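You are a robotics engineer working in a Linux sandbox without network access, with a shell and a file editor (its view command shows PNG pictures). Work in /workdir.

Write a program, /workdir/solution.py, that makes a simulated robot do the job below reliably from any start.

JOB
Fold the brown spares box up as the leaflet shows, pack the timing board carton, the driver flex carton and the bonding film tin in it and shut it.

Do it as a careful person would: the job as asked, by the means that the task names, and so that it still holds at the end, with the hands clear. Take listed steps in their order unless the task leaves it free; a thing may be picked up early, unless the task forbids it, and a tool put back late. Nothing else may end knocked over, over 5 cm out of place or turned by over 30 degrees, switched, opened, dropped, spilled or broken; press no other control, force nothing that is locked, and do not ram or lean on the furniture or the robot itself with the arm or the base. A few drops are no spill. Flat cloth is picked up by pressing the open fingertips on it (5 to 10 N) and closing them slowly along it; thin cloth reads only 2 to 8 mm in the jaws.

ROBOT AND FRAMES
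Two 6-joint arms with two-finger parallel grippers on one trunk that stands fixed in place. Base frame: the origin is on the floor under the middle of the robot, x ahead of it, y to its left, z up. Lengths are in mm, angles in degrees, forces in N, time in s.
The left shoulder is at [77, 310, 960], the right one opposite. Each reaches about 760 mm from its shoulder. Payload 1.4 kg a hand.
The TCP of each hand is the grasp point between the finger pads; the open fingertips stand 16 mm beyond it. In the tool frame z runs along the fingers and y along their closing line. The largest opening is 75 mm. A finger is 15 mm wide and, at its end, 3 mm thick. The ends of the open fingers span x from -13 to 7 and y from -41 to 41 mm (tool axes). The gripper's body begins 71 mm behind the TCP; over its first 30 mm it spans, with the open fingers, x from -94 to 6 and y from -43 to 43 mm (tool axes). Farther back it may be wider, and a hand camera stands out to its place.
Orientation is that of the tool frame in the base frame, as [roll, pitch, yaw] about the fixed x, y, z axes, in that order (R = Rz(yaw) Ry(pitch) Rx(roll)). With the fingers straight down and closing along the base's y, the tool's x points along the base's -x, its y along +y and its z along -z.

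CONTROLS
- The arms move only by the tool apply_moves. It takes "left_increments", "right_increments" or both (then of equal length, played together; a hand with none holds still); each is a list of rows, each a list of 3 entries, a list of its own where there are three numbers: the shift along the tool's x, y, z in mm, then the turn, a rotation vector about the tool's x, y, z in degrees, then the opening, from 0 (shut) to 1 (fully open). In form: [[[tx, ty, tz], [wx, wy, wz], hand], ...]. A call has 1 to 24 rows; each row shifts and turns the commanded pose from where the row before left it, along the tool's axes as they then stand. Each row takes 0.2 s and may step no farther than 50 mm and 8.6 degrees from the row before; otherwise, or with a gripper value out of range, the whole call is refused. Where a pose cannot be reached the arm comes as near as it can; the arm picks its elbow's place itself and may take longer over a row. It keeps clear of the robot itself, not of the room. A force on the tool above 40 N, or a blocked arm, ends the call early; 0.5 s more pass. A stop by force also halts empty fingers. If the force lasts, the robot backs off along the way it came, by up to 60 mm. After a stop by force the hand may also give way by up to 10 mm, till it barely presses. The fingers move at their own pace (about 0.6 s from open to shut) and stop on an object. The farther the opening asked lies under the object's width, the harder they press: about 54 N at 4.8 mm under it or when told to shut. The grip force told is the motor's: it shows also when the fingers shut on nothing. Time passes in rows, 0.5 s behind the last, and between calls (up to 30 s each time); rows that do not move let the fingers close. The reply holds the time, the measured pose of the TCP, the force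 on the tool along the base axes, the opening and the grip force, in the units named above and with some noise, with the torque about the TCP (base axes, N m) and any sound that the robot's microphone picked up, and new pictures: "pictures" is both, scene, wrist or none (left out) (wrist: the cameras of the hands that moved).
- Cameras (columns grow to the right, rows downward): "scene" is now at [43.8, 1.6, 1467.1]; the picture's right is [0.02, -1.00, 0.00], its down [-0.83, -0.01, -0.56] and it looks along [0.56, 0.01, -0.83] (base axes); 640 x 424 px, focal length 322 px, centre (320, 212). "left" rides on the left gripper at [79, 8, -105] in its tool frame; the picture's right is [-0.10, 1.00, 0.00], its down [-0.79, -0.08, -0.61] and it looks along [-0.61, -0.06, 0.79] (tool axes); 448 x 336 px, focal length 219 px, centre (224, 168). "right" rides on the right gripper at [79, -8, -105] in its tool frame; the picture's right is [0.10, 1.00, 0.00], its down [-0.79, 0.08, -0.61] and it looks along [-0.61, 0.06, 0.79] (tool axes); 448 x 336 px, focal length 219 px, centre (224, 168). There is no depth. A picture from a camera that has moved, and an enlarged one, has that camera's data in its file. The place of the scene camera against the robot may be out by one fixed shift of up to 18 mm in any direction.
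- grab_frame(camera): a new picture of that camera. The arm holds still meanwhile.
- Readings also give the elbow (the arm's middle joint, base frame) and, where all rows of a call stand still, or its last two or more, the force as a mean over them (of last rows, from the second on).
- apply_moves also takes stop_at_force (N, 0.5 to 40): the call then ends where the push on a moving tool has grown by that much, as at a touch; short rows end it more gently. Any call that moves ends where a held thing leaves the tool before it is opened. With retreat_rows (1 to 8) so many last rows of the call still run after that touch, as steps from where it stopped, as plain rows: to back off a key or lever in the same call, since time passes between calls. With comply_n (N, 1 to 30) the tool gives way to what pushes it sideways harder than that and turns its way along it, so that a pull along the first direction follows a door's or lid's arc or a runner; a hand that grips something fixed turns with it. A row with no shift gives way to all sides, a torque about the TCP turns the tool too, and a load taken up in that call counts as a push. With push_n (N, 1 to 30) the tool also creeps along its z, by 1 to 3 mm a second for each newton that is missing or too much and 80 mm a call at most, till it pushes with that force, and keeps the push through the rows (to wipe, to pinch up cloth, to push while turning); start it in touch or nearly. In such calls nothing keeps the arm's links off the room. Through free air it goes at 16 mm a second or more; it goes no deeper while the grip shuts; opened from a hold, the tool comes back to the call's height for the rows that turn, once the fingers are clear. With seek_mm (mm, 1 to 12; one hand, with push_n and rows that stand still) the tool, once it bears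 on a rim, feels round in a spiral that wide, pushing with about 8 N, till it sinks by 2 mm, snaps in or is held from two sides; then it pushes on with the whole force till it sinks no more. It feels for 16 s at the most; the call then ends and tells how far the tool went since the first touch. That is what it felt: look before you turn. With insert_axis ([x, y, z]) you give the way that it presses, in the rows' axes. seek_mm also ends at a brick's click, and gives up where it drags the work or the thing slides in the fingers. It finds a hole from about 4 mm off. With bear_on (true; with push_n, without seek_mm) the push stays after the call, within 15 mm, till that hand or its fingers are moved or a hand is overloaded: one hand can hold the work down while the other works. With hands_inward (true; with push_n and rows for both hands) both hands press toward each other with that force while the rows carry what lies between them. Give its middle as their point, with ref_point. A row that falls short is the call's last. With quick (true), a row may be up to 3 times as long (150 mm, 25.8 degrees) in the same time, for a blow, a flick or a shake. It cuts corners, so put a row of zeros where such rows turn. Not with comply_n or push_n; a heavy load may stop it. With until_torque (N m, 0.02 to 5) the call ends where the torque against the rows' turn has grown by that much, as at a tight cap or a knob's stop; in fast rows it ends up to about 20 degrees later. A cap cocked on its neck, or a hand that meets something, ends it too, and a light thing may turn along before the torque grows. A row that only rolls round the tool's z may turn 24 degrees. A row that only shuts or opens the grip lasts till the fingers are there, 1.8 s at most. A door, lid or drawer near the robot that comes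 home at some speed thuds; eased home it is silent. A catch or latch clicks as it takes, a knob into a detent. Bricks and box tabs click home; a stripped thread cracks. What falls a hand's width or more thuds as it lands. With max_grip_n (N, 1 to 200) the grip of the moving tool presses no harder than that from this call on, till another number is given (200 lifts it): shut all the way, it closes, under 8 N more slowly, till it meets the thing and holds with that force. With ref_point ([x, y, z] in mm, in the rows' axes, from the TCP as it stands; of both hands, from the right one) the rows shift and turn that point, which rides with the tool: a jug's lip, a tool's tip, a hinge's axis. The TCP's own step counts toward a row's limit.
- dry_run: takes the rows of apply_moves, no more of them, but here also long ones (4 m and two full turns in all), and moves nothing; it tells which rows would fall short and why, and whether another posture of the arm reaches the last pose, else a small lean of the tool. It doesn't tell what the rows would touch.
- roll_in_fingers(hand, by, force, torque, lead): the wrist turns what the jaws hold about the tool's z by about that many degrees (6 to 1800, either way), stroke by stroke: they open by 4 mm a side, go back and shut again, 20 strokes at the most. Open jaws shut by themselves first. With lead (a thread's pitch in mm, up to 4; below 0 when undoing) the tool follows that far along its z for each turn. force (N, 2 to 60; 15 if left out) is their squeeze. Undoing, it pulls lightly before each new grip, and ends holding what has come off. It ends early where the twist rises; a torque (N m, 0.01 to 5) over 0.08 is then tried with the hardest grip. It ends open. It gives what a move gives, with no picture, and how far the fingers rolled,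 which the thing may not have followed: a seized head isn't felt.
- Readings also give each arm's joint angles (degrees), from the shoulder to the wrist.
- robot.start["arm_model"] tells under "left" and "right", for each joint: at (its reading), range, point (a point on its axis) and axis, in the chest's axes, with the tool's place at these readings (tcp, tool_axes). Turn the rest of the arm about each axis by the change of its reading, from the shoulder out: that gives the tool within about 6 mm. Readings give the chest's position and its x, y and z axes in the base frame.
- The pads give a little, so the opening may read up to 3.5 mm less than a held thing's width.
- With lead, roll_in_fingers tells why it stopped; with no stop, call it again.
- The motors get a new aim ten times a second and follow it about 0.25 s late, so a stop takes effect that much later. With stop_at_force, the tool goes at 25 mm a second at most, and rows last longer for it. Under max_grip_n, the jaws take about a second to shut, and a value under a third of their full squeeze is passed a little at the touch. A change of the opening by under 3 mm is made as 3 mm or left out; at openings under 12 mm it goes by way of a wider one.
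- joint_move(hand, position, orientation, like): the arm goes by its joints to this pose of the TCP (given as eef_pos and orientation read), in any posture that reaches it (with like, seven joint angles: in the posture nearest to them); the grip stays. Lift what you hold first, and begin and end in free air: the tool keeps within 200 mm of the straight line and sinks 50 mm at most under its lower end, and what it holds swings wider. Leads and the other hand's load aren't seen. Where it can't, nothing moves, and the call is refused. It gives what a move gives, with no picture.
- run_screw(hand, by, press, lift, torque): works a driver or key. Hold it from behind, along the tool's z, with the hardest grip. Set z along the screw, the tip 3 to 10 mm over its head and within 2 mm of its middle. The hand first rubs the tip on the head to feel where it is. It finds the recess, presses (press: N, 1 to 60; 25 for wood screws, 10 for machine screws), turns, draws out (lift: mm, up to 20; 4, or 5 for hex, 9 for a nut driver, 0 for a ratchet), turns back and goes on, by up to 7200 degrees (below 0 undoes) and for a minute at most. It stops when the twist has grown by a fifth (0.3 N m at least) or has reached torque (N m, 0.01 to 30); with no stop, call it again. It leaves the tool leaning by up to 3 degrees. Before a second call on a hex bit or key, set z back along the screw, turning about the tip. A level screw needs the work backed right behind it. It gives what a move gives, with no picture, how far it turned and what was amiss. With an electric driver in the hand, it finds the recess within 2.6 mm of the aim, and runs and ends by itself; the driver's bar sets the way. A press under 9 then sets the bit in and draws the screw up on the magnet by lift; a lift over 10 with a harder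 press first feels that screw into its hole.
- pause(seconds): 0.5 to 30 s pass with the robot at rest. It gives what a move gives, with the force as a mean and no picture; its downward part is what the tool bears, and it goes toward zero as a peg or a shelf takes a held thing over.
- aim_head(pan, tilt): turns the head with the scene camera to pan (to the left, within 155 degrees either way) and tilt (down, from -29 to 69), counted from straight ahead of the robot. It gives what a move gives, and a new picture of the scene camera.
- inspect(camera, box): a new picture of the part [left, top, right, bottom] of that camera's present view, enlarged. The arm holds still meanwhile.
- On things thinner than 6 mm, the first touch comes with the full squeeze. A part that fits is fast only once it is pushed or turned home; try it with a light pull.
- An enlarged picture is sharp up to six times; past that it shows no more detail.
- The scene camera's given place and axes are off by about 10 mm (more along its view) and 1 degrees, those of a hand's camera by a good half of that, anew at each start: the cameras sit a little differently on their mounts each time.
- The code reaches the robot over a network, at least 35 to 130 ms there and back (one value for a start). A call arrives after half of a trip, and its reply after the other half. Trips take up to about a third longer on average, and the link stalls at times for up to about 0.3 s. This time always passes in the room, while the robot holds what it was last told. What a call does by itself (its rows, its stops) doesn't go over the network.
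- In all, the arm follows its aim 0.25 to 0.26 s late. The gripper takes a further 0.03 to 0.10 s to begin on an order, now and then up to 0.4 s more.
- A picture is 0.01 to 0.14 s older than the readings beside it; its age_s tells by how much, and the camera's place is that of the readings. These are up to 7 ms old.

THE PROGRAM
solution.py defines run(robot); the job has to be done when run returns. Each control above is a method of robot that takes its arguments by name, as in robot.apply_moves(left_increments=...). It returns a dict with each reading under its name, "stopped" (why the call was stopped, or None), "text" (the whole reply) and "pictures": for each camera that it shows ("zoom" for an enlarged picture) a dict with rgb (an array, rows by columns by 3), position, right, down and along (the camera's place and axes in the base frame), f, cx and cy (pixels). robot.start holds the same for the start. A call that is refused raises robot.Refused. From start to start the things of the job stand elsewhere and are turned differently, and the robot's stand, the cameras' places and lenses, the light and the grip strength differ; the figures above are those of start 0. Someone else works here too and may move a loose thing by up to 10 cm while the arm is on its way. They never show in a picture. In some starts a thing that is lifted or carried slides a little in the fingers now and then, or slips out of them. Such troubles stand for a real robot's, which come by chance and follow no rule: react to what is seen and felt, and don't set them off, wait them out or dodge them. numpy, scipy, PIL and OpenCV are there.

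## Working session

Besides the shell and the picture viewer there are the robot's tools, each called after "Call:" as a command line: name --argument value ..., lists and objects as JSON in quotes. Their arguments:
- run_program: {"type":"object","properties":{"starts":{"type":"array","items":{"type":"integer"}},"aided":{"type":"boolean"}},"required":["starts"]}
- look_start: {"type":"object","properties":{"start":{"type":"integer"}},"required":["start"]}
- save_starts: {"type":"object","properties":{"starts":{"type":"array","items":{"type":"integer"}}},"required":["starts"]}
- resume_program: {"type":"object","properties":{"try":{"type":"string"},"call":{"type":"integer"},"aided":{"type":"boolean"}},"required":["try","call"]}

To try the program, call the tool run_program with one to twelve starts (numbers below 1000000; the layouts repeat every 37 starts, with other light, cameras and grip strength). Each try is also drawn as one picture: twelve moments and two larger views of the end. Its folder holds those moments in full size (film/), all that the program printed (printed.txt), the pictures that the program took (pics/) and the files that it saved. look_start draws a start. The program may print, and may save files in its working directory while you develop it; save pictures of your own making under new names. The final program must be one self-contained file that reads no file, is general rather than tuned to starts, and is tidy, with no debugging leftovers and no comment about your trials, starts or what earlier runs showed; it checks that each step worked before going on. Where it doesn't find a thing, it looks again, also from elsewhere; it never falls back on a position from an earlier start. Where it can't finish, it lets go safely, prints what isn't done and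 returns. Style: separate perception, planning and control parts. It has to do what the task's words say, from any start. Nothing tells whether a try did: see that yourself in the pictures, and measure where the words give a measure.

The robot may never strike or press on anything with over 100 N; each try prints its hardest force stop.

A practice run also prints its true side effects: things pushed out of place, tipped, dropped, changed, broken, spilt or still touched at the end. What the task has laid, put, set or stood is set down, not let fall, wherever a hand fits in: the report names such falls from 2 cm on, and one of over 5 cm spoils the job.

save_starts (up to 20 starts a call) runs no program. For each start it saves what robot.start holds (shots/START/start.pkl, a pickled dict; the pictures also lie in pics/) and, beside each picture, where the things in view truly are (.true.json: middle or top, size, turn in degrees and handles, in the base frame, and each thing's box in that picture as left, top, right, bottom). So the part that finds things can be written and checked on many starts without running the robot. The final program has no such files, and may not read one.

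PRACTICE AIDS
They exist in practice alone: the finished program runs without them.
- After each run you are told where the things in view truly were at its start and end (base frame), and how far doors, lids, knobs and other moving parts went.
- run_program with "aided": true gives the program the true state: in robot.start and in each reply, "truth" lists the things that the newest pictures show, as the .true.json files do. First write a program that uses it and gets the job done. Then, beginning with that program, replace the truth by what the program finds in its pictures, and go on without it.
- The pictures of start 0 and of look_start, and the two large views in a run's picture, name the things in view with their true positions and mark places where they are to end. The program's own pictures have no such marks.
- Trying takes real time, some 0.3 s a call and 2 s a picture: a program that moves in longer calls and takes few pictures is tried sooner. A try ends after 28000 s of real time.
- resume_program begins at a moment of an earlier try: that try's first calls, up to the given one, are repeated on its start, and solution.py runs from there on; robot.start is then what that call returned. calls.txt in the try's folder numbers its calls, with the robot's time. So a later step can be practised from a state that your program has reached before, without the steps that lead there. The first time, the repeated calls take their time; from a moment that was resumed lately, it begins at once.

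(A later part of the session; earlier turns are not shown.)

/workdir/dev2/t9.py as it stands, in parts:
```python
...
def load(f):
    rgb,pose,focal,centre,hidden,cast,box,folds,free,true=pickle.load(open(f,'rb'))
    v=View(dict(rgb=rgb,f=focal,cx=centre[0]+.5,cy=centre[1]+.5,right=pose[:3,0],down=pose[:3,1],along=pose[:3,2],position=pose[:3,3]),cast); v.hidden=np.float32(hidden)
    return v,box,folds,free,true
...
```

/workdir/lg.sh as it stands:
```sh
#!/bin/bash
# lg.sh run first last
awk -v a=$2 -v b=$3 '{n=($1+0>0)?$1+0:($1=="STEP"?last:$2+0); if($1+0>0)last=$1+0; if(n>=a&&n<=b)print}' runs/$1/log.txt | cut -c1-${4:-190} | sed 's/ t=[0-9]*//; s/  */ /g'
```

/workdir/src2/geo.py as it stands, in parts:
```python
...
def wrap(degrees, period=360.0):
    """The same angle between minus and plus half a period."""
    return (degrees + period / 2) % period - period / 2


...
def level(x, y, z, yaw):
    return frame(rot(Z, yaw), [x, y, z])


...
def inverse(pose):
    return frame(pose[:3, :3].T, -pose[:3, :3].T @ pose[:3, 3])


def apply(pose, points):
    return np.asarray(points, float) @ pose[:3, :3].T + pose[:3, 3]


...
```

Call:
run_program --starts '[1,3,4,5,17,0,2,9]' --aided true

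```text
start 1: the program ran to its end; ended at 815 s after 448 calls; force stops 0; side effects: none; picture: runs/079_start1/film.png
truly, at the start (base frame, mm): brown spares box middle [379.0, -12.0, 741.0], turned -109.0 degrees; timing board carton middle [462.0, 298.0, 749.0], turned -92.0 degrees; brown spares box inside top [381.0, -12.0, 743.0], turned -109.0 degrees; driver flex carton middle [338.0, -260.0, 749.0], turned -70.0 degrees; bonding film tin middle [502.0, -273.0, 749.0], turned -72.0 degrees; brown spares box inner wall middle [244.0, 34.0, 741.0], turned to -0.0 degrees (shut 90.0, open 0.0); brown spares box wall top middle [268.0, 26.0, 741.0], turned to -0.0 degrees (shut 90.0, open 0.0); brown spares box front wall middle [292.0, 18.0, 741.0], turned to -0.0 degrees (shut 90.0, open 0.0); brown spares box left front ear middle [325.0, 122.0, 741.0], turned to -0.0 degrees (shut 90.0, open 0.0); brown spares box right side middle [345.0, -115.0, 741.0], turned to 0.0 degrees (shut 90.0, open 0.0); brown spares box right front ear middle [255.0, -85.0, 741.0], turned to -0.0 degrees (shut 90.0, open 0.0); brown spares box right back ear middle [431.0, -144.0, 741.0], turned to 0.0 degrees (shut 90.0, open 0.0); brown spares box left side middle [414.0, 92.0, 741.0], turned to 0.0 degrees (shut 90.0, open 0.0); brown spares box back wall middle [466.0, -41.0, 741.0], turned to -0.0 degrees (shut 90.0, open 0.0); brown spares box right lid wing middle [520.0, -163.0, 741.0], turned to 0.0 degrees (shut 90.0, open 0.0); brown spares box left back ear middle [501.0, 63.0, 741.0], turned to 0.0 degrees (shut 90.0, open 0.0)
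truly, at the end (base frame, mm): brown spares box middle [433.0, -64.0, 741.0], turned 2.0 degrees; timing board carton middle [388.0, -63.0, 752.0], turned -87.0 degrees; brown spares box wall top middle [436.0, -130.0, 787.0], turned to 84.2 degrees (shut 90.0, open 0.0); brown spares box front wall middle [436.0, -134.0, 764.0], turned to 89.4 degrees (shut 90.0, open 0.0); brown spares box inner wall middle [435.0, -127.0, 765.0], turned to 94.9 degrees (shut 90.0, open 0.0); brown spares box lid flap middle [435.0, -122.0, 768.0], turned to 86.7 degrees (shut 90.0, open 0.0); brown spares box left side middle [347.0, -67.0, 764.0], turned to 89.4 degrees (shut 90.0, open 0.0); brown spares box left lid wing middle [351.0, -63.0, 770.0], turned to 89.4 degrees (shut 90.0, open 0.0)
truly, parts that move: brown spares box inner wall turns from 90 (shut) to 0 (open) degrees: -0 at the start, -0 to 110.8 on the way, 94.9 at the end; brown spares box wall top turns from 90 (shut) to 0 (open) degrees: -0 at the start, -0 to 90.3 on the way, 84.2 at the end; brown spares box front wall turns from 90 (shut) to 0 (open) degrees: -0 at the start, -0.3 to 90.7 on the way, 89.4 at the end; brown spares box left front ear turns from 90 (shut) to 0 (open) degrees: -0 at the start, -26.7 to 158.7 on the way, 89.6 at the end; brown spares box right side turns from 90 (shut) to 0 (open) degrees: 0 at the start, 0 to 146.5 on the way, 89.1 at the end; brown spares box right front ear turns from 90 (shut) to 0 (open) degrees: -0 at the start, -23.7 to 159.2 on the way, 89.6 at the end; brown spares box right back ear turns from 90 (shut) to 0 (open) degrees: 0 at the start, -24.2 to 151.3 on the way, 89.3 at the end; brown spares box left side turns from 90 (shut) to 0 (open) degrees: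 0 at the start, 0 to 147.5 on the way, 89.4 at the end
While trying to pack the driver flex carton: the driver flex carton is no longer there.
15 shut the box call 448 t=814 (433,-64,2) inner=95 top=84 front=89 Lfe=90 Rs=89 Rfe=90 Rbe=89 Ls=89 back=87 Rw=90 Lbe=89 Lw=89 lid=93 flap=87

start 3: the program ran to its end; ended at 868 s after 497 calls; force stops 0; side effects: none; picture: runs/079_start3/film.png
truly, at the start (base frame, mm): brown spares box middle [407.0, 166.0, 741.0], turned -100.0 degrees; timing board carton middle [461.0, 406.0, 749.0], turned 76.0 degrees; brown spares box inside top [409.0, 166.0, 743.0], turned -100.0 degrees; driver flex carton middle [338.0, -117.0, 749.0], turned -95.0 degrees; bonding film tin middle [478.0, -114.0, 749.0], turned -91.0 degrees; brown spares box right front ear middle [296.0, 74.0, 741.0], turned to -0.0 degrees (shut 90.0, open 0.0); brown spares box right side middle [389.0, 58.0, 741.0], turned to 0.0 degrees (shut 90.0, open 0.0); brown spares box left front ear middle [332.0, 289.0, 741.0], turned to -0.0 degrees (shut 90.0, open 0.0); brown spares box wall top middle [291.0, 186.0, 741.0], turned to -0.0 degrees (shut 90.0, open 0.0); brown spares box front wall middle [317.0, 181.0, 741.0], turned to -0.0 degrees (shut 90.0, open 0.0); brown spares box inner wall middle [266.0, 190.0, 741.0], turned to 0.0 degrees (shut 90.0, open 0.0); brown spares box left side middle [425.0, 274.0, 741.0], turned to 0.0 degrees (shut 90.0, open 0.0); brown spares box right back ear middle [478.0, 43.0, 741.0], turned to 0.0 degrees (shut 90.0, open 0.0); brown spares box left back ear middle [515.0, 258.0, 741.0], turned to 0.0 degrees (shut 90.0, open 0.0); brown spares box back wall middle [497.0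, 151.0, 741.0], turned to -0.0 degrees (shut 90.0, open 0.0); brown spares box right lid wing middle [569.0, 38.0, 741.0], turned to 0.0 degrees (shut 90.0, open 0.0)
truly, at the end (base frame, mm): brown spares box middle [428.0, -57.0, 741.0], turned 1.0 degrees; timing board carton middle [387.0, -49.0, 752.0], turned 92.0 degrees; brown spares box wall top middle [430.0, -123.0, 787.0], turned to 81.3 degrees (shut 90.0, open 0.0); brown spares box front wall middle [430.0, -126.0, 764.0], turned to 89.5 degrees (shut 90.0, open 0.0); brown spares box lid flap middle [430.0, -114.0, 778.0], turned to 88.5 degrees (shut 90.0, open 0.0); brown spares box inner wall middle [430.0, -119.0, 765.0], turned to 99.2 degrees (shut 90.0, open 0.0); brown spares box left lid wing middle [346.0, -55.0, 775.0], turned to 90.0 degrees (shut 90.0, open 0.0); brown spares box left side middle [342.0, -59.0, 764.0], turned to 89.0 degrees (shut 90.0, open 0.0)
truly, parts that move: brown spares box right front ear turns from 90 (shut) to 0 (open) degrees: -0 at the start, -27.8 to 157.6 on the way, 89.6 at the end; brown spares box right side turns from 90 (shut) to 0 (open) degrees: 0 at the start, -0.3 to 148 on the way, 89 at the end; brown spares box left front ear turns from 90 (shut) to 0 (open) degrees: -0 at the start, -26.3 to 157.6 on the way, 89.6 at the end; brown spares box wall top turns from 90 (shut) to 0 (open) degrees: -0 at the start, -0 to 86.8 on the way, 81.3 at the end; brown spares box front wall turns from 90 (shut) to 0 (open) degrees: -0 at the start, -0 to 90.7 on the way, 89.5 at the end; brown spares box inner wall turns from 90 (shut) to 0 (open) degrees: 0 at the start, 0 to 111.4 on the way, 99.2 at the end; brown spares box left side turns from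 90 (shut) to 0 (open) degrees: 0 at the start, 0 to 147.4 on the way, 89 at the end; brown spares box right back ear turns from 90 (shut) to 0 (open) degrees: 0 at the start, -27.8 to 152 on the way, 89.3 at the end
  !! 302 roll_front:353 stopped in row 1 (right hand): the held thing left the tool; the commanded pose is now the measured one
  !! 306 roll_front:355 stopped in row 5 (right hand): the held thing left the tool; the commanded pose is now the measured one
  !! 307 roll_front:355 stopped (right hand): the held thing left the tool; the commanded pose is now the measured one
15 shut the box call 497 t=867 (428,-57,1) Rfe=90 Rs=89 Lfe=90 top=81 front=90 inner=99 Ls=89 Rbe=89 Lbe=89 back=87 Rw=90 Lw=90 lid=89 flap=88

start 4: the program ran to its end; ended at 868 s after 495 calls; force stops 0; side effects: none; picture: runs/079_start4/film.png
truly, at the start (base frame, mm): brown spares box middle [348.0, 131.0, 741.0], turned -126.0 degrees; timing board carton middle [395.0, 363.0, 749.0], turned -85.0 degrees; brown spares box inside top [350.0, 130.0, 743.0], turned -126.0 degrees; driver flex carton middle [351.0, -154.0, 749.0], turned -127.0 degrees; bonding film tin middle [448.0, -160.0, 749.0], turned -64.0 degrees; brown spares box front wall middle [274.0, 186.0, 741.0], turned to -0.0 degrees (shut 90.0, open 0.0); brown spares box wall top middle [253.0, 201.0, 741.0], turned to -0.0 degrees (shut 90.0, open 0.0); brown spares box inner wall middle [233.0, 216.0, 741.0], turned to 0.0 degrees (shut 90.0, open 0.0); brown spares box right front ear middle [208.0, 99.0, 741.0], turned to -0.0 degrees (shut 90.0, open 0.0); brown spares box right side middle [284.0, 43.0, 741.0], turned to 0.0 degrees (shut 90.0, open 0.0); brown spares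 box left front ear middle [337.0, 275.0, 741.0], turned to -0.0 degrees (shut 90.0, open 0.0); brown spares box left side middle [413.0, 219.0, 741.0], turned to 0.0 degrees (shut 90.0, open 0.0); brown spares box back wall middle [422.0, 77.0, 741.0], turned to -0.0 degrees (shut 90.0, open 0.0); brown spares box right back ear middle [357.0, -11.0, 741.0], turned to 0.0 degrees (shut 90.0, open 0.0); brown spares box left back ear middle [486.0, 165.0, 741.0], turned to 0.0 degrees (shut 90.0, open 0.0); brown spares box lid middle [492.0, 26.0, 741.0], turned to 0.0 degrees (shut 90.0, open 0.0)
truly, at the end (base frame, mm): brown spares box middle [420.0, -70.0, 741.0], turned -2.0 degrees; timing board carton middle [375.0, -65.0, 752.0], turned -91.0 degrees; brown spares box inside top [420.0, -69.0, 743.0], turned -2.0 degrees; brown spares box wall top middle [418.0, -136.0, 787.0], turned to 83.1 degrees (shut 90.0, open 0.0); brown spares box front wall middle [418.0, -140.0, 764.0], turned to 89.4 degrees (shut 90.0, open 0.0); brown spares box inner wall middle [418.0, -133.0, 765.0], turned to 95.9 degrees (shut 90.0, open 0.0); brown spares box lid flap middle [418.0, -128.0, 764.0], turned to 85.1 degrees (shut 90.0, open 0.0); brown spares box left side middle [333.0, -68.0, 764.0], turned to 89.8 degrees (shut 90.0, open 0.0); brown spares box left lid wing middle [338.0, -63.0, 767.0], turned to 89.7 degrees (shut 90.0, open 0.0); brown spares box lid middle [420.0, -63.0, 784.0], turned to 94.5 degrees (shut 90.0, open 0.0)
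truly, parts that move: brown spares box front wall turns from 90 (shut) to 0 (open) degrees: -0 at the start, -0.3 to 90.6 on the way, 89.4 at the end; brown spares box wall top turns from 90 (shut) to 0 (open) degrees: -0 at the start, -0 to 88.9 on the way, 83.1 at the end; brown spares box inner wall turns from 90 (shut) to 0 (open) degrees: 0 at the start, 0 to 111.7 on the way, 95.9 at the end; brown spares box right front ear turns from 90 (shut) to 0 (open) degrees: -0 at the start, -28.7 to 159.7 on the way, 89.6 at the end; brown spares box right side turns from 90 (shut) to 0 (open) degrees: 0 at the start, 0 to 148.6 on the way, 89.5 at the end; brown spares box left front ear turns from 90 (shut) to 0 (open) degrees: -0 at the start, -29.7 to 160 on the way, 89.6 at the end; brown spares box left side turns from 90 (shut) to 0 (open) degrees: 0 at the start, 0 to 148.8 on the way, 89.8 at the end; brown spares box back wall turns from 90 (shut) to 0 (open) degrees: -0 at the start, -2.6 to 90.6 on the way, 87.3 at the end
While setting the bonding film tin aside: the bonding film tin is no longer there.
  !! 301 roll_front:355 stopped in row 5 (right hand): the held thing left the tool; the commanded pose is now the measured one
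  !! 302 roll_front:355 stopped (right hand): the held thing left the tool; the commanded pose is now the measured one
15 shut the box call 495 t=867 (420,-70,-2) front=89 top=83 inner=96 Rfe=90 Rs=90 Lfe=90 Ls=90 back=87 Rbe=89 Lbe=89 lid=94 Lw=90 Rw=89 flap=85

start 5: the program ran to its end; ended at 824 s after 451 calls; force stops 0; side effects: none; picture: runs/079_start5/film.png
truly, at the start (base frame, mm): brown spares box middle [351.0, 27.0, 741.0], turned -99.0 degrees; timing board carton middle [399.0, 249.0, 749.0], turned -89.0 degrees; brown spares box inside top [352.0, 27.0, 743.0], turned -99.0 degrees; driver flex carton middle [311.0, -301.0, 749.0], turned -111.0 degrees; bonding film tin middle [433.0, -314.0, 749.0], turned -80.0 degrees; brown spares box front wall middle [260.0, 43.0, 741.0], turned to -0.0 degrees (shut 90.0, open 0.0); brown spares box wall top middle [235.0, 47.0, 741.0], turned to -0.0 degrees (shut 90.0, open 0.0); brown spares box inner wall middle [210.0, 51.0, 741.0], turned to -0.0 degrees (shut 90.0, open 0.0); brown spares box right front ear middle [240.0, -65.0, 741.0], turned to -0.0 degrees (shut 90.0, open 0.0); brown spares box left front ear middle [276.0, 150.0, 741.0], turned to -0.0 degrees (shut 90.0, open 0.0); brown spares box right side middle [333.0, -80.0, 741.0], turned to 0.0 degrees (shut 90.0, open 0.0); brown spares box left side middle [369.0, 135.0, 741.0], turned to 0.0 degrees (shut 90.0, open 0.0); brown spares box back wall middle [441.0, 12.0, 741.0], turned to -0.0 degrees (shut 90.0, open 0.0); brown spares box right back ear middle [423.0, -95.0, 741.0], turned to 0.0 degrees (shut 90.0, open 0.0); brown spares box left back ear middle [459.0, 120.0, 741.0], turned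 to 0.0 degrees (shut 90.0, open 0.0); brown spares box lid middle [527.0, -2.0, 741.0], turned to -0.0 degrees (shut 90.0, open 0.0)
truly, at the end (base frame, mm): brown spares box middle [421.0, -56.0, 741.0], turned -1.0 degrees; timing board carton middle [374.0, -53.0, 752.0], turned -90.0 degrees; brown spares box inside top [421.0, -54.0, 743.0], turned -1.0 degrees; brown spares box wall top middle [420.0, -122.0, 787.0], turned to 82.8 degrees (shut 90.0, open 0.0); brown spares box front wall middle [420.0, -125.0, 764.0], turned to 89.4 degrees (shut 90.0, open 0.0); brown spares box inner wall middle [420.0, -118.0, 765.0], turned to 96.2 degrees (shut 90.0, open 0.0); brown spares box lid flap middle [420.0, -114.0, 766.0], turned to 85.6 degrees (shut 90.0, open 0.0); brown spares box left side middle [335.0, -55.0, 764.0], turned to 89.5 degrees (shut 90.0, open 0.0); brown spares box left lid wing middle [339.0, -50.0, 768.0], turned to 90.2 degrees (shut 90.0, open 0.0)
truly, parts that move: brown spares box front wall turns from 90 (shut) to 0 (open) degrees: -0 at the start, -0 to 90.6 on the way, 89.4 at the end; brown spares box wall top turns from 90 (shut) to 0 (open) degrees: -0 at the start, -0 to 88.6 on the way, 82.8 at the end; brown spares box inner wall turns from 90 (shut) to 0 (open) degrees: -0 at the start, -0 to 110.7 on the way, 96.2 at the end; brown spares box right front ear turns from 90 (shut) to 0 (open) degrees: -0 at the start, -24.6 to 158.4 on the way, 89.6 at the end; brown spares box left front ear turns from 90 (shut) to 0 (open) degrees: -0 at the start, -30.1 to 160.3 on the way, 89.6 at the end; brown spares box right side turns from 90 (shut) to 0 (open) degrees: 0 at the start, 0 to 146.7 on the way, 89.4 at the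 end; brown spares box left side turns from 90 (shut) to 0 (open) degrees: 0 at the start, 0 to 148.8 on the way, 89.5 at the end; brown spares box back wall turns from 90 (shut) to 0 (open) degrees: -0 at the start, -2.5 to 90.6 on the way, 87.3 at the end
15 shut the box call 451 t=824 (421,-56,-1) front=89 top=83 inner=96 Rfe=90 Lfe=90 Rs=89 Ls=90 back=87 Rbe=89 Lbe=89 lid=94 Lw=90 Rw=89 flap=86

start 17: the program ran to its end; ended at 935 s after 512 calls; force stops 2, the hardest at 40 N; side effects: none; picture: runs/079_start17/film.png
truly, at the start (base frame, mm): brown spares box middle [458.0, 55.0, 741.0], turned 93.0 degrees; timing board carton middle [395.0, 266.0, 749.0], turned -86.0 degrees; brown spares box inside top [456.0, 55.0, 743.0], turned 93.0 degrees; driver flex carton middle [290.0, -258.0, 749.0], turned -98.0 degrees; bonding film tin middle [463.0, -266.0, 749.0], turned -96.0 degrees; brown spares box left lid wing middle [282.0, -53.0, 741.0], turned to 0.0 degrees (shut 90.0, open 0.0); brown spares box left back ear middle [373.0, -58.0, 741.0], turned to 0.0 degrees (shut 90.0, open 0.0); brown spares box lid middle [280.0, 46.0, 741.0], turned to 0.0 degrees (shut 90.0, open 0.0); brown spares box lid flap middle [198.0, 41.0, 741.0], turned to 0.0 degrees (shut 90.0, open 0.0); brown spares box right lid wing middle [271.0, 144.0, 741.0], turned to 0.0 degrees (shut 90.0, open 0.0); brown spares box left side middle [464.0, -54.0, 741.0], turned to 0.0 degrees (shut 90.0, open 0.0); brown spares box back wall middle [366.0, 50.0, 741.0], turned to -0.0 degrees (shut 90.0, open 0.0); brown spares box right back ear middle [361.0, 159.0, 741.0], turned to 0.0 degrees (shut 90.0, open 0.0); brown spares box right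 side middle [452.0, 164.0, 741.0], turned to 0.0 degrees (shut 90.0, open 0.0); brown spares box left front ear middle [558.0, -48.0, 741.0], turned to -0.0 degrees (shut 90.0, open 0.0); brown spares box front wall middle [549.0, 60.0, 741.0], turned to -0.0 degrees (shut 90.0, open 0.0)
truly, at the end (base frame, mm): brown spares box middle [424.0, -70.0, 741.0], turned 1.0 degrees; timing board carton middle [378.0, -70.0, 752.0], turned -89.0 degrees; brown spares box wall top middle [425.0, -136.0, 787.0], turned to 80.5 degrees (shut 90.0, open 0.0); brown spares box front wall middle [425.0, -140.0, 764.0], turned to 89.4 degrees (shut 90.0, open 0.0); brown spares box inner wall middle [425.0, -133.0, 765.0], turned to 98.4 degrees (shut 90.0, open 0.0); brown spares box lid flap middle [425.0, -128.0, 768.0], turned to 86.8 degrees (shut 90.0, open 0.0); brown spares box left side middle [337.0, -72.0, 764.0], turned to 89.1 degrees (shut 90.0, open 0.0); brown spares box left lid wing middle [342.0, -68.0, 770.0], turned to 89.6 degrees (shut 90.0, open 0.0)
truly, parts that move: brown spares box left lid wing turns from 90 (shut) to 0 (open) degrees: 0 at the start, 0 to 155.8 on the way, 89.6 at the end; brown spares box left back ear turns from 90 (shut) to 0 (open) degrees: 0 at the start, -26.5 to 146 on the way, 89.4 at the end; brown spares box lid turns from 90 (shut) to 0 (open) degrees: 0 at the start, -6.2 to 92.8 on the way, 92.8 at the end; brown spares box lid flap turns from 90 (shut) to 0 (open) degrees: 0 at the start, -18.4 to 109.4 on the way, 86.8 at the end; brown spares box right lid wing turns from 90 (shut) to 0 (open) degrees: 0 at the start, -0.2 to 155 on the way, 89.6 at the end; brown spares box left side turns from 90 (shut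) to 0 (open) degrees: 0 at the start, -0.1 to 147.3 on the way, 89.1 at the end; brown spares box back wall turns from 90 (shut) to 0 (open) degrees: -0 at the start, -2.4 to 90.6 on the way, 87.2 at the end; brown spares box right back ear turns from 90 (shut) to 0 (open) degrees: 0 at the start, -26.4 to 151.2 on the way, 90.1 at the end
  !! 127 drag:162 stopped in row 4 (left hand): the force on the tool passed its limit at 40 N (the readings are from after the stop); the commanded pose is now the measured one
While trying to draw the blank into place: a move was cut short (stopped in row 4 (left hand): the force on the tool passed its limit at 40 N (the readings are from after the stop); the commanded pose is now the measured one).
  !! 148 drag:162 stopped in row 4 (left hand): the force on the tool passed its limit at 40 N (the readings are from after the stop); the commanded pose is now the measured one
While trying to draw the blank into place: a move was cut short (stopped in row 4 (left hand): the force on the tool passed its limit at 40 N (the readings are from after the stop); the commanded pose is now the measured one).
  !! 325 roll_front:353 stopped in row 1 (right hand): the held thing left the tool; the commanded pose is now the measured one
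15 shut the box call 512 t=934 (424,-70,1) Lw=90 Lbe=89 lid=93 flap=87 Rw=90 Ls=89 back=87 Rbe=90 Rs=89 Lfe=90 front=89 Rfe=90 top=80 inner=98

start 0: the program ran to its end; ended at 826 s after 463 calls; force stops 0; side effects: none; picture: runs/079_start0/film.png
truly, at the start (base frame, mm): brown spares box middle [442.0, 23.0, 741.0], turned -69.0 degrees; timing board carton middle [501.0, 230.0, 749.0], turned -88.0 degrees; brown spares box inside top [444.0, 23.0, 743.0], turned -69.0 degrees; driver flex carton middle [436.0, -268.0, 749.0], turned -103.0 degrees; bonding film tin middle [534.0, -252.0, 749.0], turned -90.0 degrees; brown spares box left side middle [403.0, 125.0, 741.0], turned to 0.0 degrees (shut 90.0, open 0.0); brown spares box left front ear middle [315.0, 91.0, 741.0], turned to -0.0 degrees (shut 90.0, open 0.0); brown spares box left back ear middle [488.0, 157.0, 741.0], turned to 0.0 degrees (shut 90.0, open 0.0)
truly, at the end (base frame, mm): brown spares box middle [420.0, -68.0, 741.0], turned -1.0 degrees; timing board carton middle [372.0, -61.0, 752.0], turned -90.0 degrees; brown spares box inside top [420.0, -66.0, 743.0], turned -1.0 degrees; brown spares box wall top middle [419.0, -134.0, 787.0], turned to 84.4 degrees (shut 90.0, open 0.0); brown spares box front wall middle [419.0, -137.0, 764.0], turned to 89.4 degrees (shut 90.0, open 0.0); brown spares box inner wall middle [419.0, -130.0, 765.0], turned to 94.6 degrees (shut 90.0, open 0.0); brown spares box lid flap middle [419.0, -126.0, 766.0], turned to 85.6 degrees (shut 90.0, open 0.0); brown spares box left side middle [333.0, -67.0, 764.0], turned to 90.1 degrees (shut 90.0, open 0.0); brown spares box left lid wing middle [338.0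, -62.0, 768.0], turned to 89.9 degrees (shut 90.0, open 0.0)
truly, parts that move: brown spares box left side turns from 90 (shut) to 0 (open) degrees: 0 at the start, 0 to 149.2 on the way, 90.1 at the end; brown spares box left front ear turns from 90 (shut) to 0 (open) degrees: -0 at the start, -31.7 to 160.5 on the way, 89.6 at the end; brown spares box left back ear turns from 90 (shut) to 0 (open) degrees: 0 at the start, -32.3 to 150.4 on the way, 89.4 at the end; brown spares box right front ear turns from 90 (shut) to 0 (open) degrees: -0 at the start, -25 to 160.3 on the way, 89.6 at the end; brown spares box back wall turns from 90 (shut) to 0 (open) degrees: -0 at the start, -4.5 to 90.6 on the way, 87.3 at the end; brown spares box left lid wing turns from 90 (shut) to 0 (open) degrees: 0 at the start, 0 to 153.1 on the way, 89.9 at the end; brown spares box lid turns from 90 (shut) to 0 (open) degrees: -0 at the start, -5.7 to 94 on the way, 93.9 at the end; brown spares box front wall turns from 90 (shut) to 0 (open) degrees: -0 at the start, -0.1 to 90.7 on the way, 89.4 at the end
  !! 75 set_down:566 stopped in row 5 (left hand): the held thing left the tool; the commanded pose is now the measured one
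While setting the timing board carton aside: a thing has slipped out of the fingers.
15 shut the box call 463 t=825 (420,-68,-1) Ls=90 Lfe=90 Lbe=89 Rfe=90 back=87 Lw=90 lid=94 front=89 top=84 Rbe=89 Rs=89 inner=95 Rw=89 flap=86

start 2: the program ran to its end; ended at 941 s after 530 calls; force stops 0; side effects: none; picture: runs/079_start2/film.png
truly, at the start (base frame, mm): brown spares box middle [317.0, 114.0, 741.0], turned -81.0 degrees; timing board carton middle [360.0, 317.0, 749.0], turned -86.0 degrees; brown spares box inside top [319.0, 115.0, 743.0], turned -81.0 degrees; driver flex carton middle [253.0, -154.0, 749.0], turned -65.0 degrees; bonding film tin middle [406.0, -155.0, 749.0], turned -72.0 degrees; brown spares box left side middle [299.0, 222.0, 741.0], turned to 0.0 degrees (shut 90.0, open 0.0); brown spares box left back ear middle [389.0, 237.0, 741.0], turned to 0.0 degrees (shut 90.0, open 0.0); brown spares box left front ear middle [206.0, 206.0, 741.0], turned to -0.0 degrees (shut 90.0, open 0.0); brown spares box right front ear middle [242.0, -9.0, 741.0], turned to -0.0 degrees (shut 90.0, open 0.0); brown spares box back wall middle [407.0, 129.0, 741.0], turned to -0.0 degrees (shut 90.0, open 0.0); brown spares box right side middle [335.0, 7.0, 741.0], turned to 0.0 degrees (shut 90.0, open 0.0); brown spares box left lid wing middle [479.0, 242.0, 741.0], turned to 0.0 degrees (shut 90.0, open 0.0); brown spares box front wall middle [226.0, 99.0, 741.0], turned to -0.0 degrees (shut 90.0, open 0.0); brown spares box wall top middle [201.0, 95.0, 741.0], turned to -0.0 degrees (shut 90.0, open 0.0); brown spares box lid middle [493.0, 144.0, 741.0], turned to 0.0 degrees (shut 90.0, open 0.0); brown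 spares box inner wall middle [176.0, 91.0, 741.0], turned to 0.0 degrees (shut 90.0, open 0.0)
truly, at the end (base frame, mm): brown spares box middle [424.0, -69.0, 741.0], turned -3.0 degrees; timing board carton middle [377.0, -64.0, 752.0], turned -93.0 degrees; brown spares box inside top [424.0, -68.0, 743.0], turned -3.0 degrees; brown spares box wall top middle [420.0, -135.0, 787.0], turned to 81.6 degrees (shut 90.0, open 0.0); brown spares box front wall middle [420.0, -139.0, 764.0], turned to 89.4 degrees (shut 90.0, open 0.0); brown spares box inner wall middle [420.0, -132.0, 765.0], turned to 97.6 degrees (shut 90.0, open 0.0); brown spares box lid flap middle [421.0, -127.0, 762.0], turned to 83.8 degrees (shut 90.0, open 0.0); brown spares box left side middle [338.0, -64.0, 764.0], turned to 89.7 degrees (shut 90.0, open 0.0); brown spares box left lid wing middle [343.0, -59.0, 766.0], turned to 91.2 degrees (shut 90.0, open 0.0)
truly, parts that move: brown spares box left side turns from 90 (shut) to 0 (open) degrees: 0 at the start, 0 to 147.1 on the way, 89.7 at the end; brown spares box left back ear turns from 90 (shut) to 0 (open) degrees: 0 at the start, -26 to 145.1 on the way, 89.5 at the end; brown spares box left front ear turns from 90 (shut) to 0 (open) degrees: -0 at the start, -25.5 to 158.8 on the way, 89.6 at the end; brown spares box right front ear turns from 90 (shut) to 0 (open) degrees: -0 at the start, -27.8 to 158.1 on the way, 89.6 at the end; brown spares box back wall turns from 90 (shut) to 0 (open) degrees: -0 at the start, -1.1 to 90.6 on the way, 87.4 at the end; brown spares box right side turns from 90 (shut) to 0 (open) degrees: 0 at the start, -0.1 to 148.2 on the way, 89 at the end; brown spares box left lid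 wing turns from 90 (shut) to 0 (open) degrees: 0 at the start, 0 to 154.7 on the way, 91.2 at the end; brown spares box front wall turns from 90 (shut) to 0 (open) degrees: -0 at the start, -0 to 90.7 on the way, 89.4 at the end
  !! 339 roll_front:355 stopped in row 5 (right hand): the held thing left the tool; the commanded pose is now the measured one
  !! 340 roll_front:355 stopped (right hand): the held thing left the tool; the commanded pose is now the measured one
15 shut the box call 530 t=940 (424,-69,-3) Ls=90 Lbe=90 Lfe=90 Rfe=90 back=87 Rs=89 Lw=91 front=89 top=82 lid=96 inner=98 flap=84 Rw=89 Rbe=90

start 9: the program ran to its end; ended at 893 s after 483 calls; force stops 0; side effects: none; picture: runs/079_start9/film.png
truly, at the start (base frame, mm): brown spares box middle [358.0, 32.0, 741.0], turned -69.0 degrees; timing board carton middle [436.0, 287.0, 749.0], turned -87.0 degrees; brown spares box inside top [360.0, 33.0, 743.0], turned -69.0 degrees; driver flex carton middle [341.0, -256.0, 749.0], turned -72.0 degrees; bonding film tin middle [498.0, -253.0, 749.0], turned -97.0 degrees; brown spares box left side middle [318.0, 134.0, 741.0], turned to 0.0 degrees (shut 90.0, open 0.0); brown spares box left front ear middle [230.0, 99.0, 741.0], turned to -0.0 degrees (shut 90.0, open 0.0); brown spares box left back ear middle [403.0, 167.0, 741.0], turned to 0.0 degrees (shut 90.0, open 0.0); brown spares box front wall middle [273.0, -1.0, 741.0], turned to -0.0 degrees (shut 90.0, open 0.0); brown spares box wall top middle [248.0, -11.0, 741.0], turned to -0.0 degrees (shut 90.0, open 0.0); brown spares box back wall middle [443.0, 66.0, 741.0], turned to -0.0 degrees (shut 90.0, open 0.0); brown spares box inner wall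 middle [225.0, -20.0, 741.0], turned to -0.0 degrees (shut 90.0, open 0.0); brown spares box right front ear middle [310.0, -103.0, 741.0], turned to -0.0 degrees (shut 90.0, open 0.0); brown spares box left lid wing middle [490.0, 191.0, 741.0], turned to 0.0 degrees (shut 90.0, open 0.0); brown spares box right side middle [398.0, -69.0, 741.0], turned to 0.0 degrees (shut 90.0, open 0.0); brown spares box lid middle [524.0, 98.0, 741.0], turned to -0.0 degrees (shut 90.0, open 0.0)
truly, at the end (base frame, mm): brown spares box middle [413.0, -66.0, 741.0], turned -1.0 degrees; timing board carton middle [371.0, -61.0, 752.0], turned -91.0 degrees; brown spares box wall top middle [411.0, -132.0, 787.0], turned to 82.6 degrees (shut 90.0, open 0.0); brown spares box front wall middle [411.0, -136.0, 764.0], turned to 89.4 degrees (shut 90.0, open 0.0); brown spares box inner wall middle [411.0, -129.0, 765.0], turned to 96.4 degrees (shut 90.0, open 0.0); brown spares box lid flap middle [412.0, -124.0, 769.0], turned to 87.1 degrees (shut 90.0, open 0.0); brown spares box left side middle [326.0, -64.0, 764.0], turned to 89.1 degrees (shut 90.0, open 0.0); brown spares box left lid wing middle [331.0, -60.0, 770.0], turned to 90.1 degrees (shut 90.0, open 0.0); brown spares box lid middle [413.0, -59.0, 787.0], turned to 92.4 degrees (shut 90.0, open 0.0)
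truly, parts that move: brown spares box left side turns from 90 (shut) to 0 (open) degrees: 0 at the start, 0 to 148.8 on the way, 89.1 at the end; brown spares box left front ear turns from 90 (shut) to 0 (open) degrees: -0 at the start, -29.4 to 158.9 on the way, 89.6 at the end; brown spares box left back ear turns from 90 (shut) to 0 (open) degrees: 0 at the start, -30.1 to 151.1 on the way, 89.3 at the end; brown spares box front wall turns from 90 (shut) to 0 (open) degrees: -0 at the start, -0.1 to 90.7 on the way, 89.4 at the end; brown spares box wall top turns from 90 (shut) to 0 (open) degrees: -0 at the start, -0.2 to 88.6 on the way, 82.6 at the end; brown spares box back wall turns from 90 (shut) to 0 (open) degrees: -0 at the start, -1.3 to 90.6 on the way, 87.1 at the end; brown spares box inner wall turns from 90 (shut) to 0 (open) degrees: -0 at the start, -0.1 to 111.3 on the way, 96.4 at the end; brown spares box right front ear turns from 90 (shut) to 0 (open) degrees: -0 at the start, -27.8 to 158.6 on the way, 89.6 at the end
While trying to pack the bonding film tin: the bonding film tin is no longer there.
15 shut the box call 483 t=892 (413,-66,-1) Ls=89 Lfe=90 Lbe=89 front=89 top=83 back=87 inner=96 Rfe=90 Lw=90 Rs=89 lid=92 flap=87 Rbe=89 Rw=89
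```

```bash
cd /workdir; ./lg.sh 079_start3 484 497 200; echo; ./lg.sh 079_start17 124 130 220;  ./lg.sh 079_start17 145 149 220; echo; ./lg.sh 079_start0 70 84 200
```

```text
484 tuck_flap:642 flap=74 (429,-57,2) |l [-4 37 61] miss[-3 -1 -4] F[3 -4 -2] w60.8 |r [-1 -73 75] miss[-1 0 -1] F[2 2 -1] w21.8
485 tuck_flap:642 flap=86 (429,-57,2) |l [-4 39 59] miss[-3 -1 -3] F[0 -3 -4] w60.8 |r [-1 -67 71] miss[-1 1 -1] F[0 2 -1] w21.8
486 tuck_flap:642 flap=97 (429,-57,2) |l [-4 41 58] miss[-3 -1 -3] F[1 -4 -2] w60.8 |r [-1 -60 67] miss[-1 2 -1] F[-0 3 -0] w21.8
487 tuck_flap:642 lid=64 flap=99 (429,-57,2) |l [-4 35 58] miss[-3 -2 -5] F[2 -3 -4] w60.8 |r [-1 -60 58] miss[-1 2 0] F[-0 2 -0] w21.8
488 tuck_flap:642 lid=67 (429,-57,2) |l [-4 33 57] miss[-3 -1 -5] F[2 -4 -4] w60.8 |r [-0 -61 51] miss[-0 1 -2] F[-1 2 0] w21.8
489 tuck_flap:644 lid=78 flap=107 (429,-56,2) |l [-4 32 50] miss[-3 -0 -5] F[2 -8 -9] w60.8 |r [-1 -56 32] miss[-1 -2 -5] F[1 7 2] w17.5
490 tuck_flap:646 (429,-56,2) |l [-4 29 53] miss[-3 -0 -1] F[2 -7 -16] w60.8
491 tuck_flap:651 back=87 lid=88 flap=90 (428,-57,2) |l [-4 21 50] miss[-3 2 -6] F[1 -0 -3] w57.8 |r [-3 -58 80] miss[-3 -1 -2] F[4 1 -0] w15.0
492 press_lid:661 inner=99 flap=88 (428,-57,2) |r [-3 -58 58] miss[-3 -1 11] F[-1 1 -16] w15.2
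493 press_lid:664 (428,-57,1) |l [-12 28 104] miss[0 1 -2] F[-0 -0 2] w57.8
494 press_lid:665 (428,-57,1) |r [-0 -89 99] miss[-0 0 -1] F[-1 -0 1] w15.0
495 shut_box:595 (428,-57,1) |l [-162 504 202] miss[-0 -2 -2] F[-1 -0 -0] w57.8 |r [-172 -380 204] miss[-3 -5 0] F[-1 -1 0] w15.0
 LOOK 497 shut_box:595 share 0.71 [-1.1 -6.4] -0.6 back 87/87 lid 93/89 flap 58/88
STEP 15 shut the box call 497 (428,-57,1) Rfe=90 Rs=89 Lfe=90 top=81 front=90 inner=99 Ls=89 Rbe=89 Lbe=89 back=87 Rw=90 Lw=90 lid=89 flap=88

 ITEM 124 find_item:480 timing board carton True [-4.6 3.7] -0.2 z 749.0 0
125 drag:154 (401,50,-142) |l [-105 94 26] miss[5 2 -1] F[2 -0 -1] w0.0 |r [107 203 25] miss[2 -5 -2] F[-0 -1 -0] w0.0
127 drag:162 (400,49,-142) |l [-108 109 14] miss[-19 109 -9] F[2 -4 -2] w3.4 |r [153 190 -14] miss[193 -49 -37] F[0 -1 -0] w0.0
128 drag:162 (400,49,-142) 
129 drag:162 (400,49,-142) 
130 back_off:98 (401,50,-142) |l [-104 90 2] miss[-1 -0 -0] F[1 1 0] w14.0
 ITEM 145 find_item:480 timing board carton True [-4.6 3.7] -0.2 z 749.0 0
146 drag:154 (377,18,-100) |l [-106 91 25] miss[4 -1 -2] F[1 1 -1] w0.0 |r [108 88 24] miss[-2 -4 -4] F[0 -0 -1] w0.0
148 drag:162 (377,18,-100) |l [-108 92 2] miss[-5 17 -21] F[-0 1 1] w0.0 |r [110 82 -0] miss[-4 -30 -23] F[0 0 -0] w0.0
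149 drag:162 (377,18,-100) 

70 pick:553 (442,23,-69) |l [-171 132 26] miss[1 2 0] F[1 2 -0] w60.0
71 pick:553 (442,23,-69) |l [-171 132 26] miss[0 2 0] F[-2 -3 2] w60.0
72 pick:554 (442,23,-69) |l [-170 132 6] miss[2 2 2] F[0 -0 0] w60.0
73 pick:555 (442,23,-69) |l [-171 131 5] miss[1 0 1] F[-0 -1 -1] w60.0
74 pick:556 (442,23,-69) |l [-173 130 3] miss[-1 0 -1] F[-1 -1 -0] w45.5
75 set_down:566 (442,23,-69) |l [-192 136 20] miss[81 -34 -4] F[-0 -0 0] w16.8
76 set_down:566 (442,23,-69) 
77 set_down:566 (442,23,-69) 
78 back_off:98 (442,23,-69) |l [-199 139 19] miss[0 -0 -0] F[0 0 1] w14.0
79 back_off:99 (442,23,-69) |l [-200 139 77] miss[-1 -1 -2] F[0 0 0] w14.0
80 make_way:513 (442,23,-69) |l [-454 -18 205] miss[-2 0 1] F[-0 -2 1] w14.0
 LOOK 82 make_way:513 share 1.00 [-3.2 1.8] 0.1
 ITEM 83 find_item:480 timing board carton True [-3.7 2. ] 0.4 z 749.0 0
84 pick:544 (442,23,-69) |l [-176 128 54] miss[1 -0 0] F[1 1 -0] w75.0
```

View /workdir/runs/079_start3/film.png

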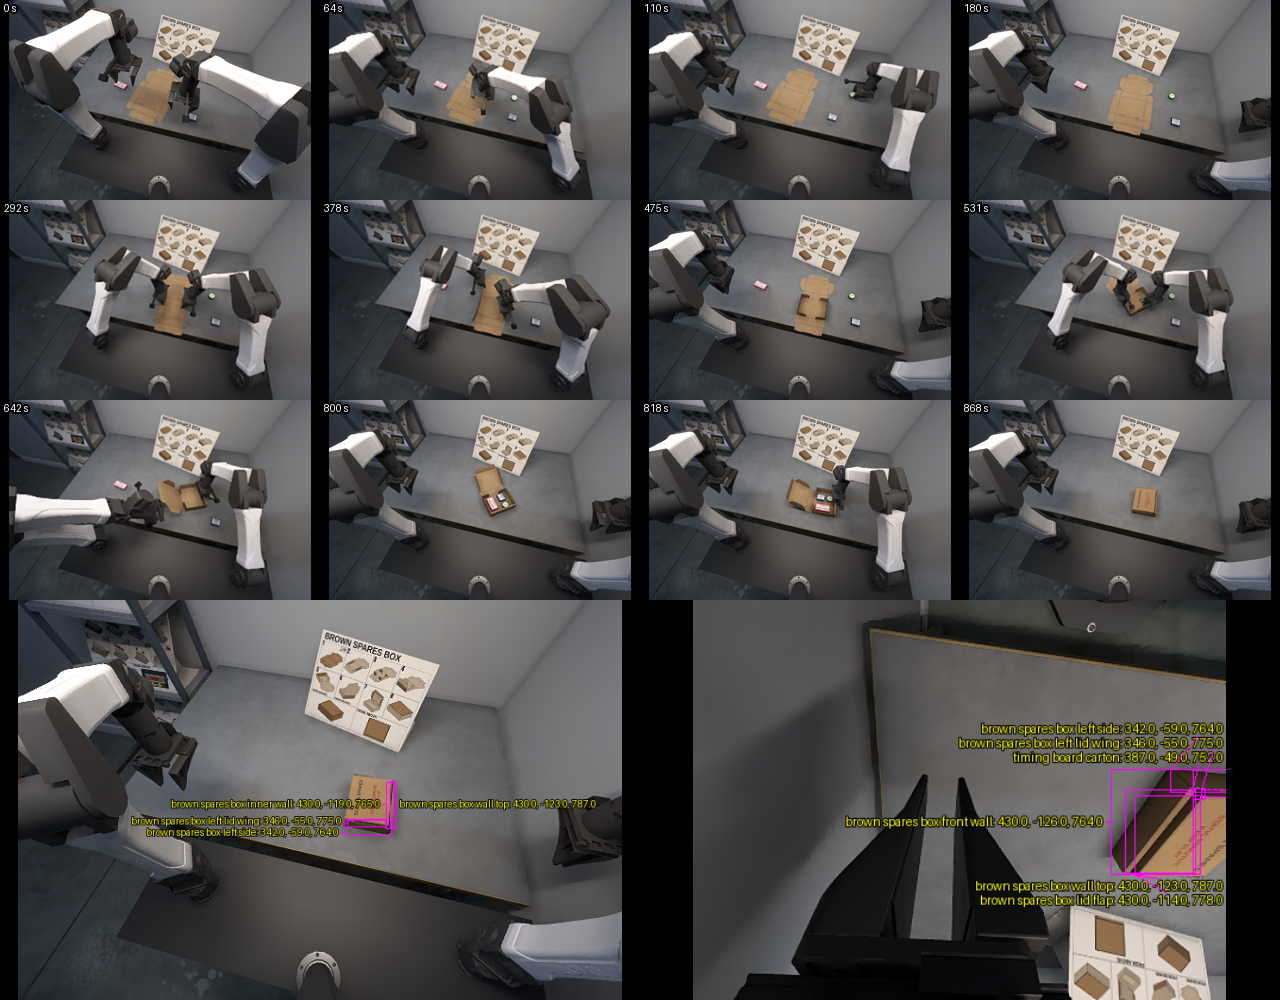

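```bash
cd /workdir; cat > dev2/items.py <<'E'
import sys,pickle; sys.path.insert(0,'/workdir/src2'); sys.path.insert(0,'/workdir/dev2'); sys.dont_write_bytecode=True
from job import *
np.set_printoptions(precision=0,suppress=True)
for run in sys.argv[1:]:
    out=[]
    for k in (14,15):
        try: H,n,T=pickle.load(open(f'{run}/s{k}.pkl','rb'))
        except FileNotFoundError: continue
        t=T['brown spares box']; B=level(*t['centre'],t['yaw'])
        for i in ITEMS:
            if i.name in T: out.append(f"{apply(inverse(B),T[i.name]['centre'])[:2]}"+('' if i.round else '%+.0f'%wrap(T[i.name]['yaw']-t['yaw'],90)))
        out.append('|')
    print(run[5:],*out)
E
python3 dev2/items.py runs/079_start* runs/077_start{7,6,8}; grep ITEM runs/079_start3/log.txt | tail -12; ls runs/079_start3/pics | tail -12
```

```text
079_start0 [-46.   0.]+0 [36. 26.]-1 [ 36. -30.] | [-48.   6.]+1 [36. 32.]-1 [ 35. -25.] |
079_start1 [-45.   1.]+2 [36. 27.]+0 [ 37. -28.] | [-45.   3.]+1 [37. 30.]-1 [ 37. -27.] |
079_start17 [-45.   1.]+0 [37. 31.]+0 [ 36. -30.] | [-46.   1.]+0 [37. 33.]+0 [ 35. -35.] |
079_start2 [-47.   4.]+0 [35. 27.]+0 [ 34. -31.] | [-47.   3.]+0 [36. 26.]-1 [ 34. -32.] |
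079_start3 [-40.   6.]+0 [35. 26.]-1 [ 35. -34.] | [-41.   9.]+1 [36. 29.]+0 [ 35. -32.] |
079_start4 [-44.   2.]+0 [37. 32.]-1 [ 36. -25.] | [-45.   3.]+1 [37. 39.]+0 [ 36. -25.] |
079_start5 [-47.   2.]+0 [36. 29.]-1 [ 35. -30.] | [-47.   2.]+1 [35. 31.]+0 [ 37. -32.] |
079_start9 [-42.   4.]+1 [35. 26.]-2 [ 34. -31.] | [-42.   4.]+0 [35. 29.]-1 [ 35. -34.] |
077_start7 [-46.   3.]+0 [37. 27.]-1 [ 36. -29.] | [-47.   3.]+0 [36. 30.]-1 [ 35. -26.] |
077_start6 [-44.   3.]+1 [37. 24.]+0 [ 36. -29.] | [-45.   7.]+1 [36. 31.]+0 [ 36. -29.] |
077_start8 [-48.   2.]+1 [34. 21.]+0 [ 35. -34.] | [-49.   7.]+1 [34. 30.]+2 [ 34. -30.] |
  ITEM 257 find_item:480 timing board carton True [ 7.5 -7.9] -0.1 z 749.0 0
  ITEM 258 find_item:480 driver flex carton True [-6.  -4.7] -0.6 z 749.0 0
  ITEM 327 find_item:480 timing board carton True [ 7.4 -7.9] -0.1 z 749.0 0
  ITEM 384 find_item:480 timing board carton True [ 7.5 -7.9] -0.1 z 749.0 0
  ITEM 386 pick:545 timing board carton True [ 7.1 -8. ] -0.7 z 749.0 0
  ITEM 405 find_item:480 timing board carton True [ 0.7 -6.1] -0.8 z 752.0 0
  ITEM 406 find_item:480 driver flex carton True [-6.1 -4.7] -0.6 z 749.0 0
  ITEM 408 pick:545 driver flex carton True [-2.9 -5. ] -0.4 z 749.0 0
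  ITEM 431 find_item:480 driver flex carton True [-0.9 -7.7] -0.8 z 752.0 0
  ITEM 432 find_item:480 bonding film tin True [-6.8 -7.6] -0.5 z 749.0 0
  ITEM 434 pick:545 bonding film tin True [-1.9 -8.7] 0.6 z 749.0 0
  ITEM 454 find_item:480 bonding film tin True [ 2.2 -6.8] 0.9 z 752.0 0
505_scene.json
505_scene.png
506_zoom.json
506_zoom.png
515_scene.json
515_scene.png
516_zoom.json
516_zoom.png
534_scene.json
534_scene.png
535_zoom.json
535_zoom.png
```

```bash
cd /workdir; for n in 125 127 146 148; do awk -v n="--- $n" '$0==n{f=1;next} /^---/{f=0} f' runs/079_start17/text.txt | tr '\n' ' ' | cut -c1-900; echo; echo; done; awk -v n="--- 121" '$0==n{f=1;next} /^---/{f=0} f' runs/077_start8/text.txt | tr '\n' ' ' | cut -c1-900; grep -n "^127 \|^148 " runs/079_start17/calls.txt | cut -c1-600; grep -h CAL runs/079_start17/log.txt
```

```text
clock: 202.3 left_eef_pos: [535.8, 40.0, 785.4] left_orientation: [-179.0, 20.0, 154.4] left_contact_force: [1.4, 0.7, 1.4] left_moment: [0.04, 0.02, -0.06] left_grip_width: 0.0 left_grip_force: 39.8 left_joint angles: [28.4, 62.8, 0.0, 53.4, 43.8, 89.9, 2.7] left_elbow: [284.2, 179.1, 1081.1] right_eef_pos: [437.5, -175.4, 784.4] right_orientation: [-178.6, 21.0, -159.1] right_contact_force: [0.1, -0.8, 0.4] right_moment: [-0.01, 0.05, 0.02] right_grip_width: 0.0 right_grip_force: 0.0 right_joint angles: [18.7, 31.5, 0.0, 111.8, 15.7, 90.6, -2.0] right_elbow: [210.0, -249.1, 1185.0] left joints allow a turn about the tool's z of: [120.0, -110.0] right joints allow a turn about the tool's z of: [120.0, -120.0] chest position: [-0.0, -0.1, 960.1] chest axes: [[1.0, 0.0, 0.0], [0.0, 1.0, 0.0], [0.0, 0.0, 1.0]] head pan, tilt: [-6.0, 62.2 


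clock: 203.9 left_eef_pos: [532.6, 41.7, 761.5] left_orientation: [-179.0, 19.3, 154.5] left_contact_force: [3.7, -1.8, 1.8] left_moment: [0.02, 0.04, 0.03] left_grip_width: 3.4 left_grip_force: 0.6 left_joint angles: [28.4, 64.5, 0.0, 55.5, 40.6, 89.9, 2.7] left_elbow: [286.9, 177.0, 1073.2] right_eef_pos: [436.0, -177.1, 761.7] right_orientation: [-178.6, 20.5, -159.3] right_contact_force: [0.7, -0.3, 0.5] right_moment: [0.0, 0.01, 0.01] right_grip_width: 0.0 right_grip_force: 0.0 right_joint angles: [18.6, 34.7, 0.0, 112.9, 11.8, 90.6, -2.0] right_elbow: [221.1, -246.2, 1177.0] left joints allow a turn about the tool's z of: [120.0, -110.0] right joints allow a turn about the tool's z of: [120.0, -120.0] chest position: [-0.0, -0.1, 960.1] chest axes: [[1.0, 0.0, 0.0], [0.0, 1.0, 0.0], [0.0, 0.0, 1.0]] head pan, tilt: [-6.0, 62.2] stops so far: 1, the hardest at 40 N stopped in row 4 


clock: 241.2 left_eef_pos: [478.7, 107.3, 783.2] left_orientation: [-179.3, 19.8, 155.8] left_contact_force: [-0.5, 0.6, 1.1] left_moment: [-0.02, 0.02, 0.0] left_grip_width: 0.0 left_grip_force: 10.4 left_joint angles: [24.5, 43.8, 0.0, 90.1, 26.3, 89.4, 0.3] left_elbow: [244.1, 216.2, 1151.2] right_eef_pos: [440.9, -101.6, 783.6] right_orientation: [-179.1, 21.3, -151.5] right_contact_force: [0.3, 0.1, 0.8] right_moment: [-0.01, 0.01, 0.01] right_grip_width: 0.0 right_grip_force: 10.5 right_joint angles: [27.9, 36.9, 0.0, 102.6, 19.1, 90.7, -0.6] right_elbow: [218.1, -215.9, 1170.8] left joints allow a turn about the tool's z of: [120.0, -120.0] right joints allow a turn about the tool's z of: [120.0, -120.0] chest position: [-0.0, -0.1, 960.1] chest axes: [[1.0, 0.0, 0.0], [0.0, 1.0, 0.0], [0.0, 0.0, 1.0]] head pan, tilt: [-6.0, 62.2] stops so far: 1, the hardest at 40  


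clock: 242.8 left_eef_pos: [476.9, 108.0, 760.3] left_orientation: [-179.2, 19.1, 156.0] left_contact_force: [-0.6, -0.1, -0.6] left_moment: [-0.01, 0.0, 0.0] left_grip_width: 0.0 left_grip_force: 0.1 left_joint angles: [24.5, 46.6, 0.0, 90.9, 23.4, 89.4, 0.4] left_elbow: [252.9, 212.0, 1140.9] right_eef_pos: [438.9, -102.9, 762.1] right_orientation: [-179.1, 20.5, -151.5] right_contact_force: [-0.3, 0.4, 0.2] right_moment: [0.0, -0.01, -0.03] right_grip_width: 0.0 right_grip_force: 10.7 right_joint angles: [27.8, 39.8, 0.0, 103.3, 16.4, 90.7, -0.7] right_elbow: [226.9, -211.9, 1162.8] left joints allow a turn about the tool's z of: [120.0, -120.0] right joints allow a turn about the tool's z of: [120.0, -120.0] chest position: [-0.0, -0.1, 960.1] chest axes: [[1.0, 0.0, 0.0], [0.0, 1.0, 0.0], [0.0, 0.0, 1.0]] head pan, tilt: [-6.0, 62.2] stops so far: 2, the hardest at 40 N stopped in r


clock: 184.0 left_eef_pos: [595.6, 143.2, 760.0] left_orientation: [-179.8, 18.6, 165.2] left_contact_force: [-0.3, 0.1, 2.3] left_moment: [-0.01, 0.0, -0.03] left_grip_width: 0.0 left_grip_force: 41.2 left_joint angles: [16.3, 73.5, 0.0, 37.9, 50.0, 90.3, 1.5] left_elbow: [321.9, 222.9, 1034.9] right_eef_pos: [423.6, -128.0, 760.1] right_orientation: [179.5, 18.9, -157.4] right_contact_force: [0.5, -1.3, 0.1] right_moment: [0.03, -0.02, -0.03] right_grip_width: 0.0 right_grip_force: 27.4 right_joint angles: [25.2, 37.0, 0.0, 108.9, 15.3, 90.3, 2.5] right_elbow: [222.1, -224.1, 1171.0] left joints allow a turn about the tool's z of: [120.0, -120.0] right joints allow a turn about the tool's z of: [120.0, -120.0] chest position: [0.1, -0.0, 960.0] chest axes: [[1.0, 0.0, 0.0001], [0.0, 1.0, 0.0], [-0.0001, 0.0, 1.0]] head pan, tilt: [6.7, 50.8] stops so far: 1, the hardest at 40 N stopped
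127:127 203.9 s apply_moves
148:148 242.8 s apply_moves
  CAL left 1 0.01 [-0.1 -1.7 -1.1  1.  -0.1 -0.4] [11.9 -3.5 13.4]
  CAL left 3 0.37 [-0.2 -0.2  0.3 -0.6 -0.7 -0.7] [ 3.8 -7.1 13.4]
  CAL left 10 0.56 [-0.4 -0.2  0.1 -0.5 -0.7 -1. ] [ 2.9 -8.5 17.7]
  CAL right 1 0.02 [-0.9 -0.6 -0.4  1.8 -0.9  1. ] [16.4  1.6 11.8]
  CAL right 3 0.19 [-0.1 -0.5  0.2  1.3 -1.   2.1] [11.3 -9.5 14. ]
  CAL right 11 0.57 [ 0.  -0.4  0.3  1.3 -1.2  2.4] [12.8 -9.3 16. ]
```

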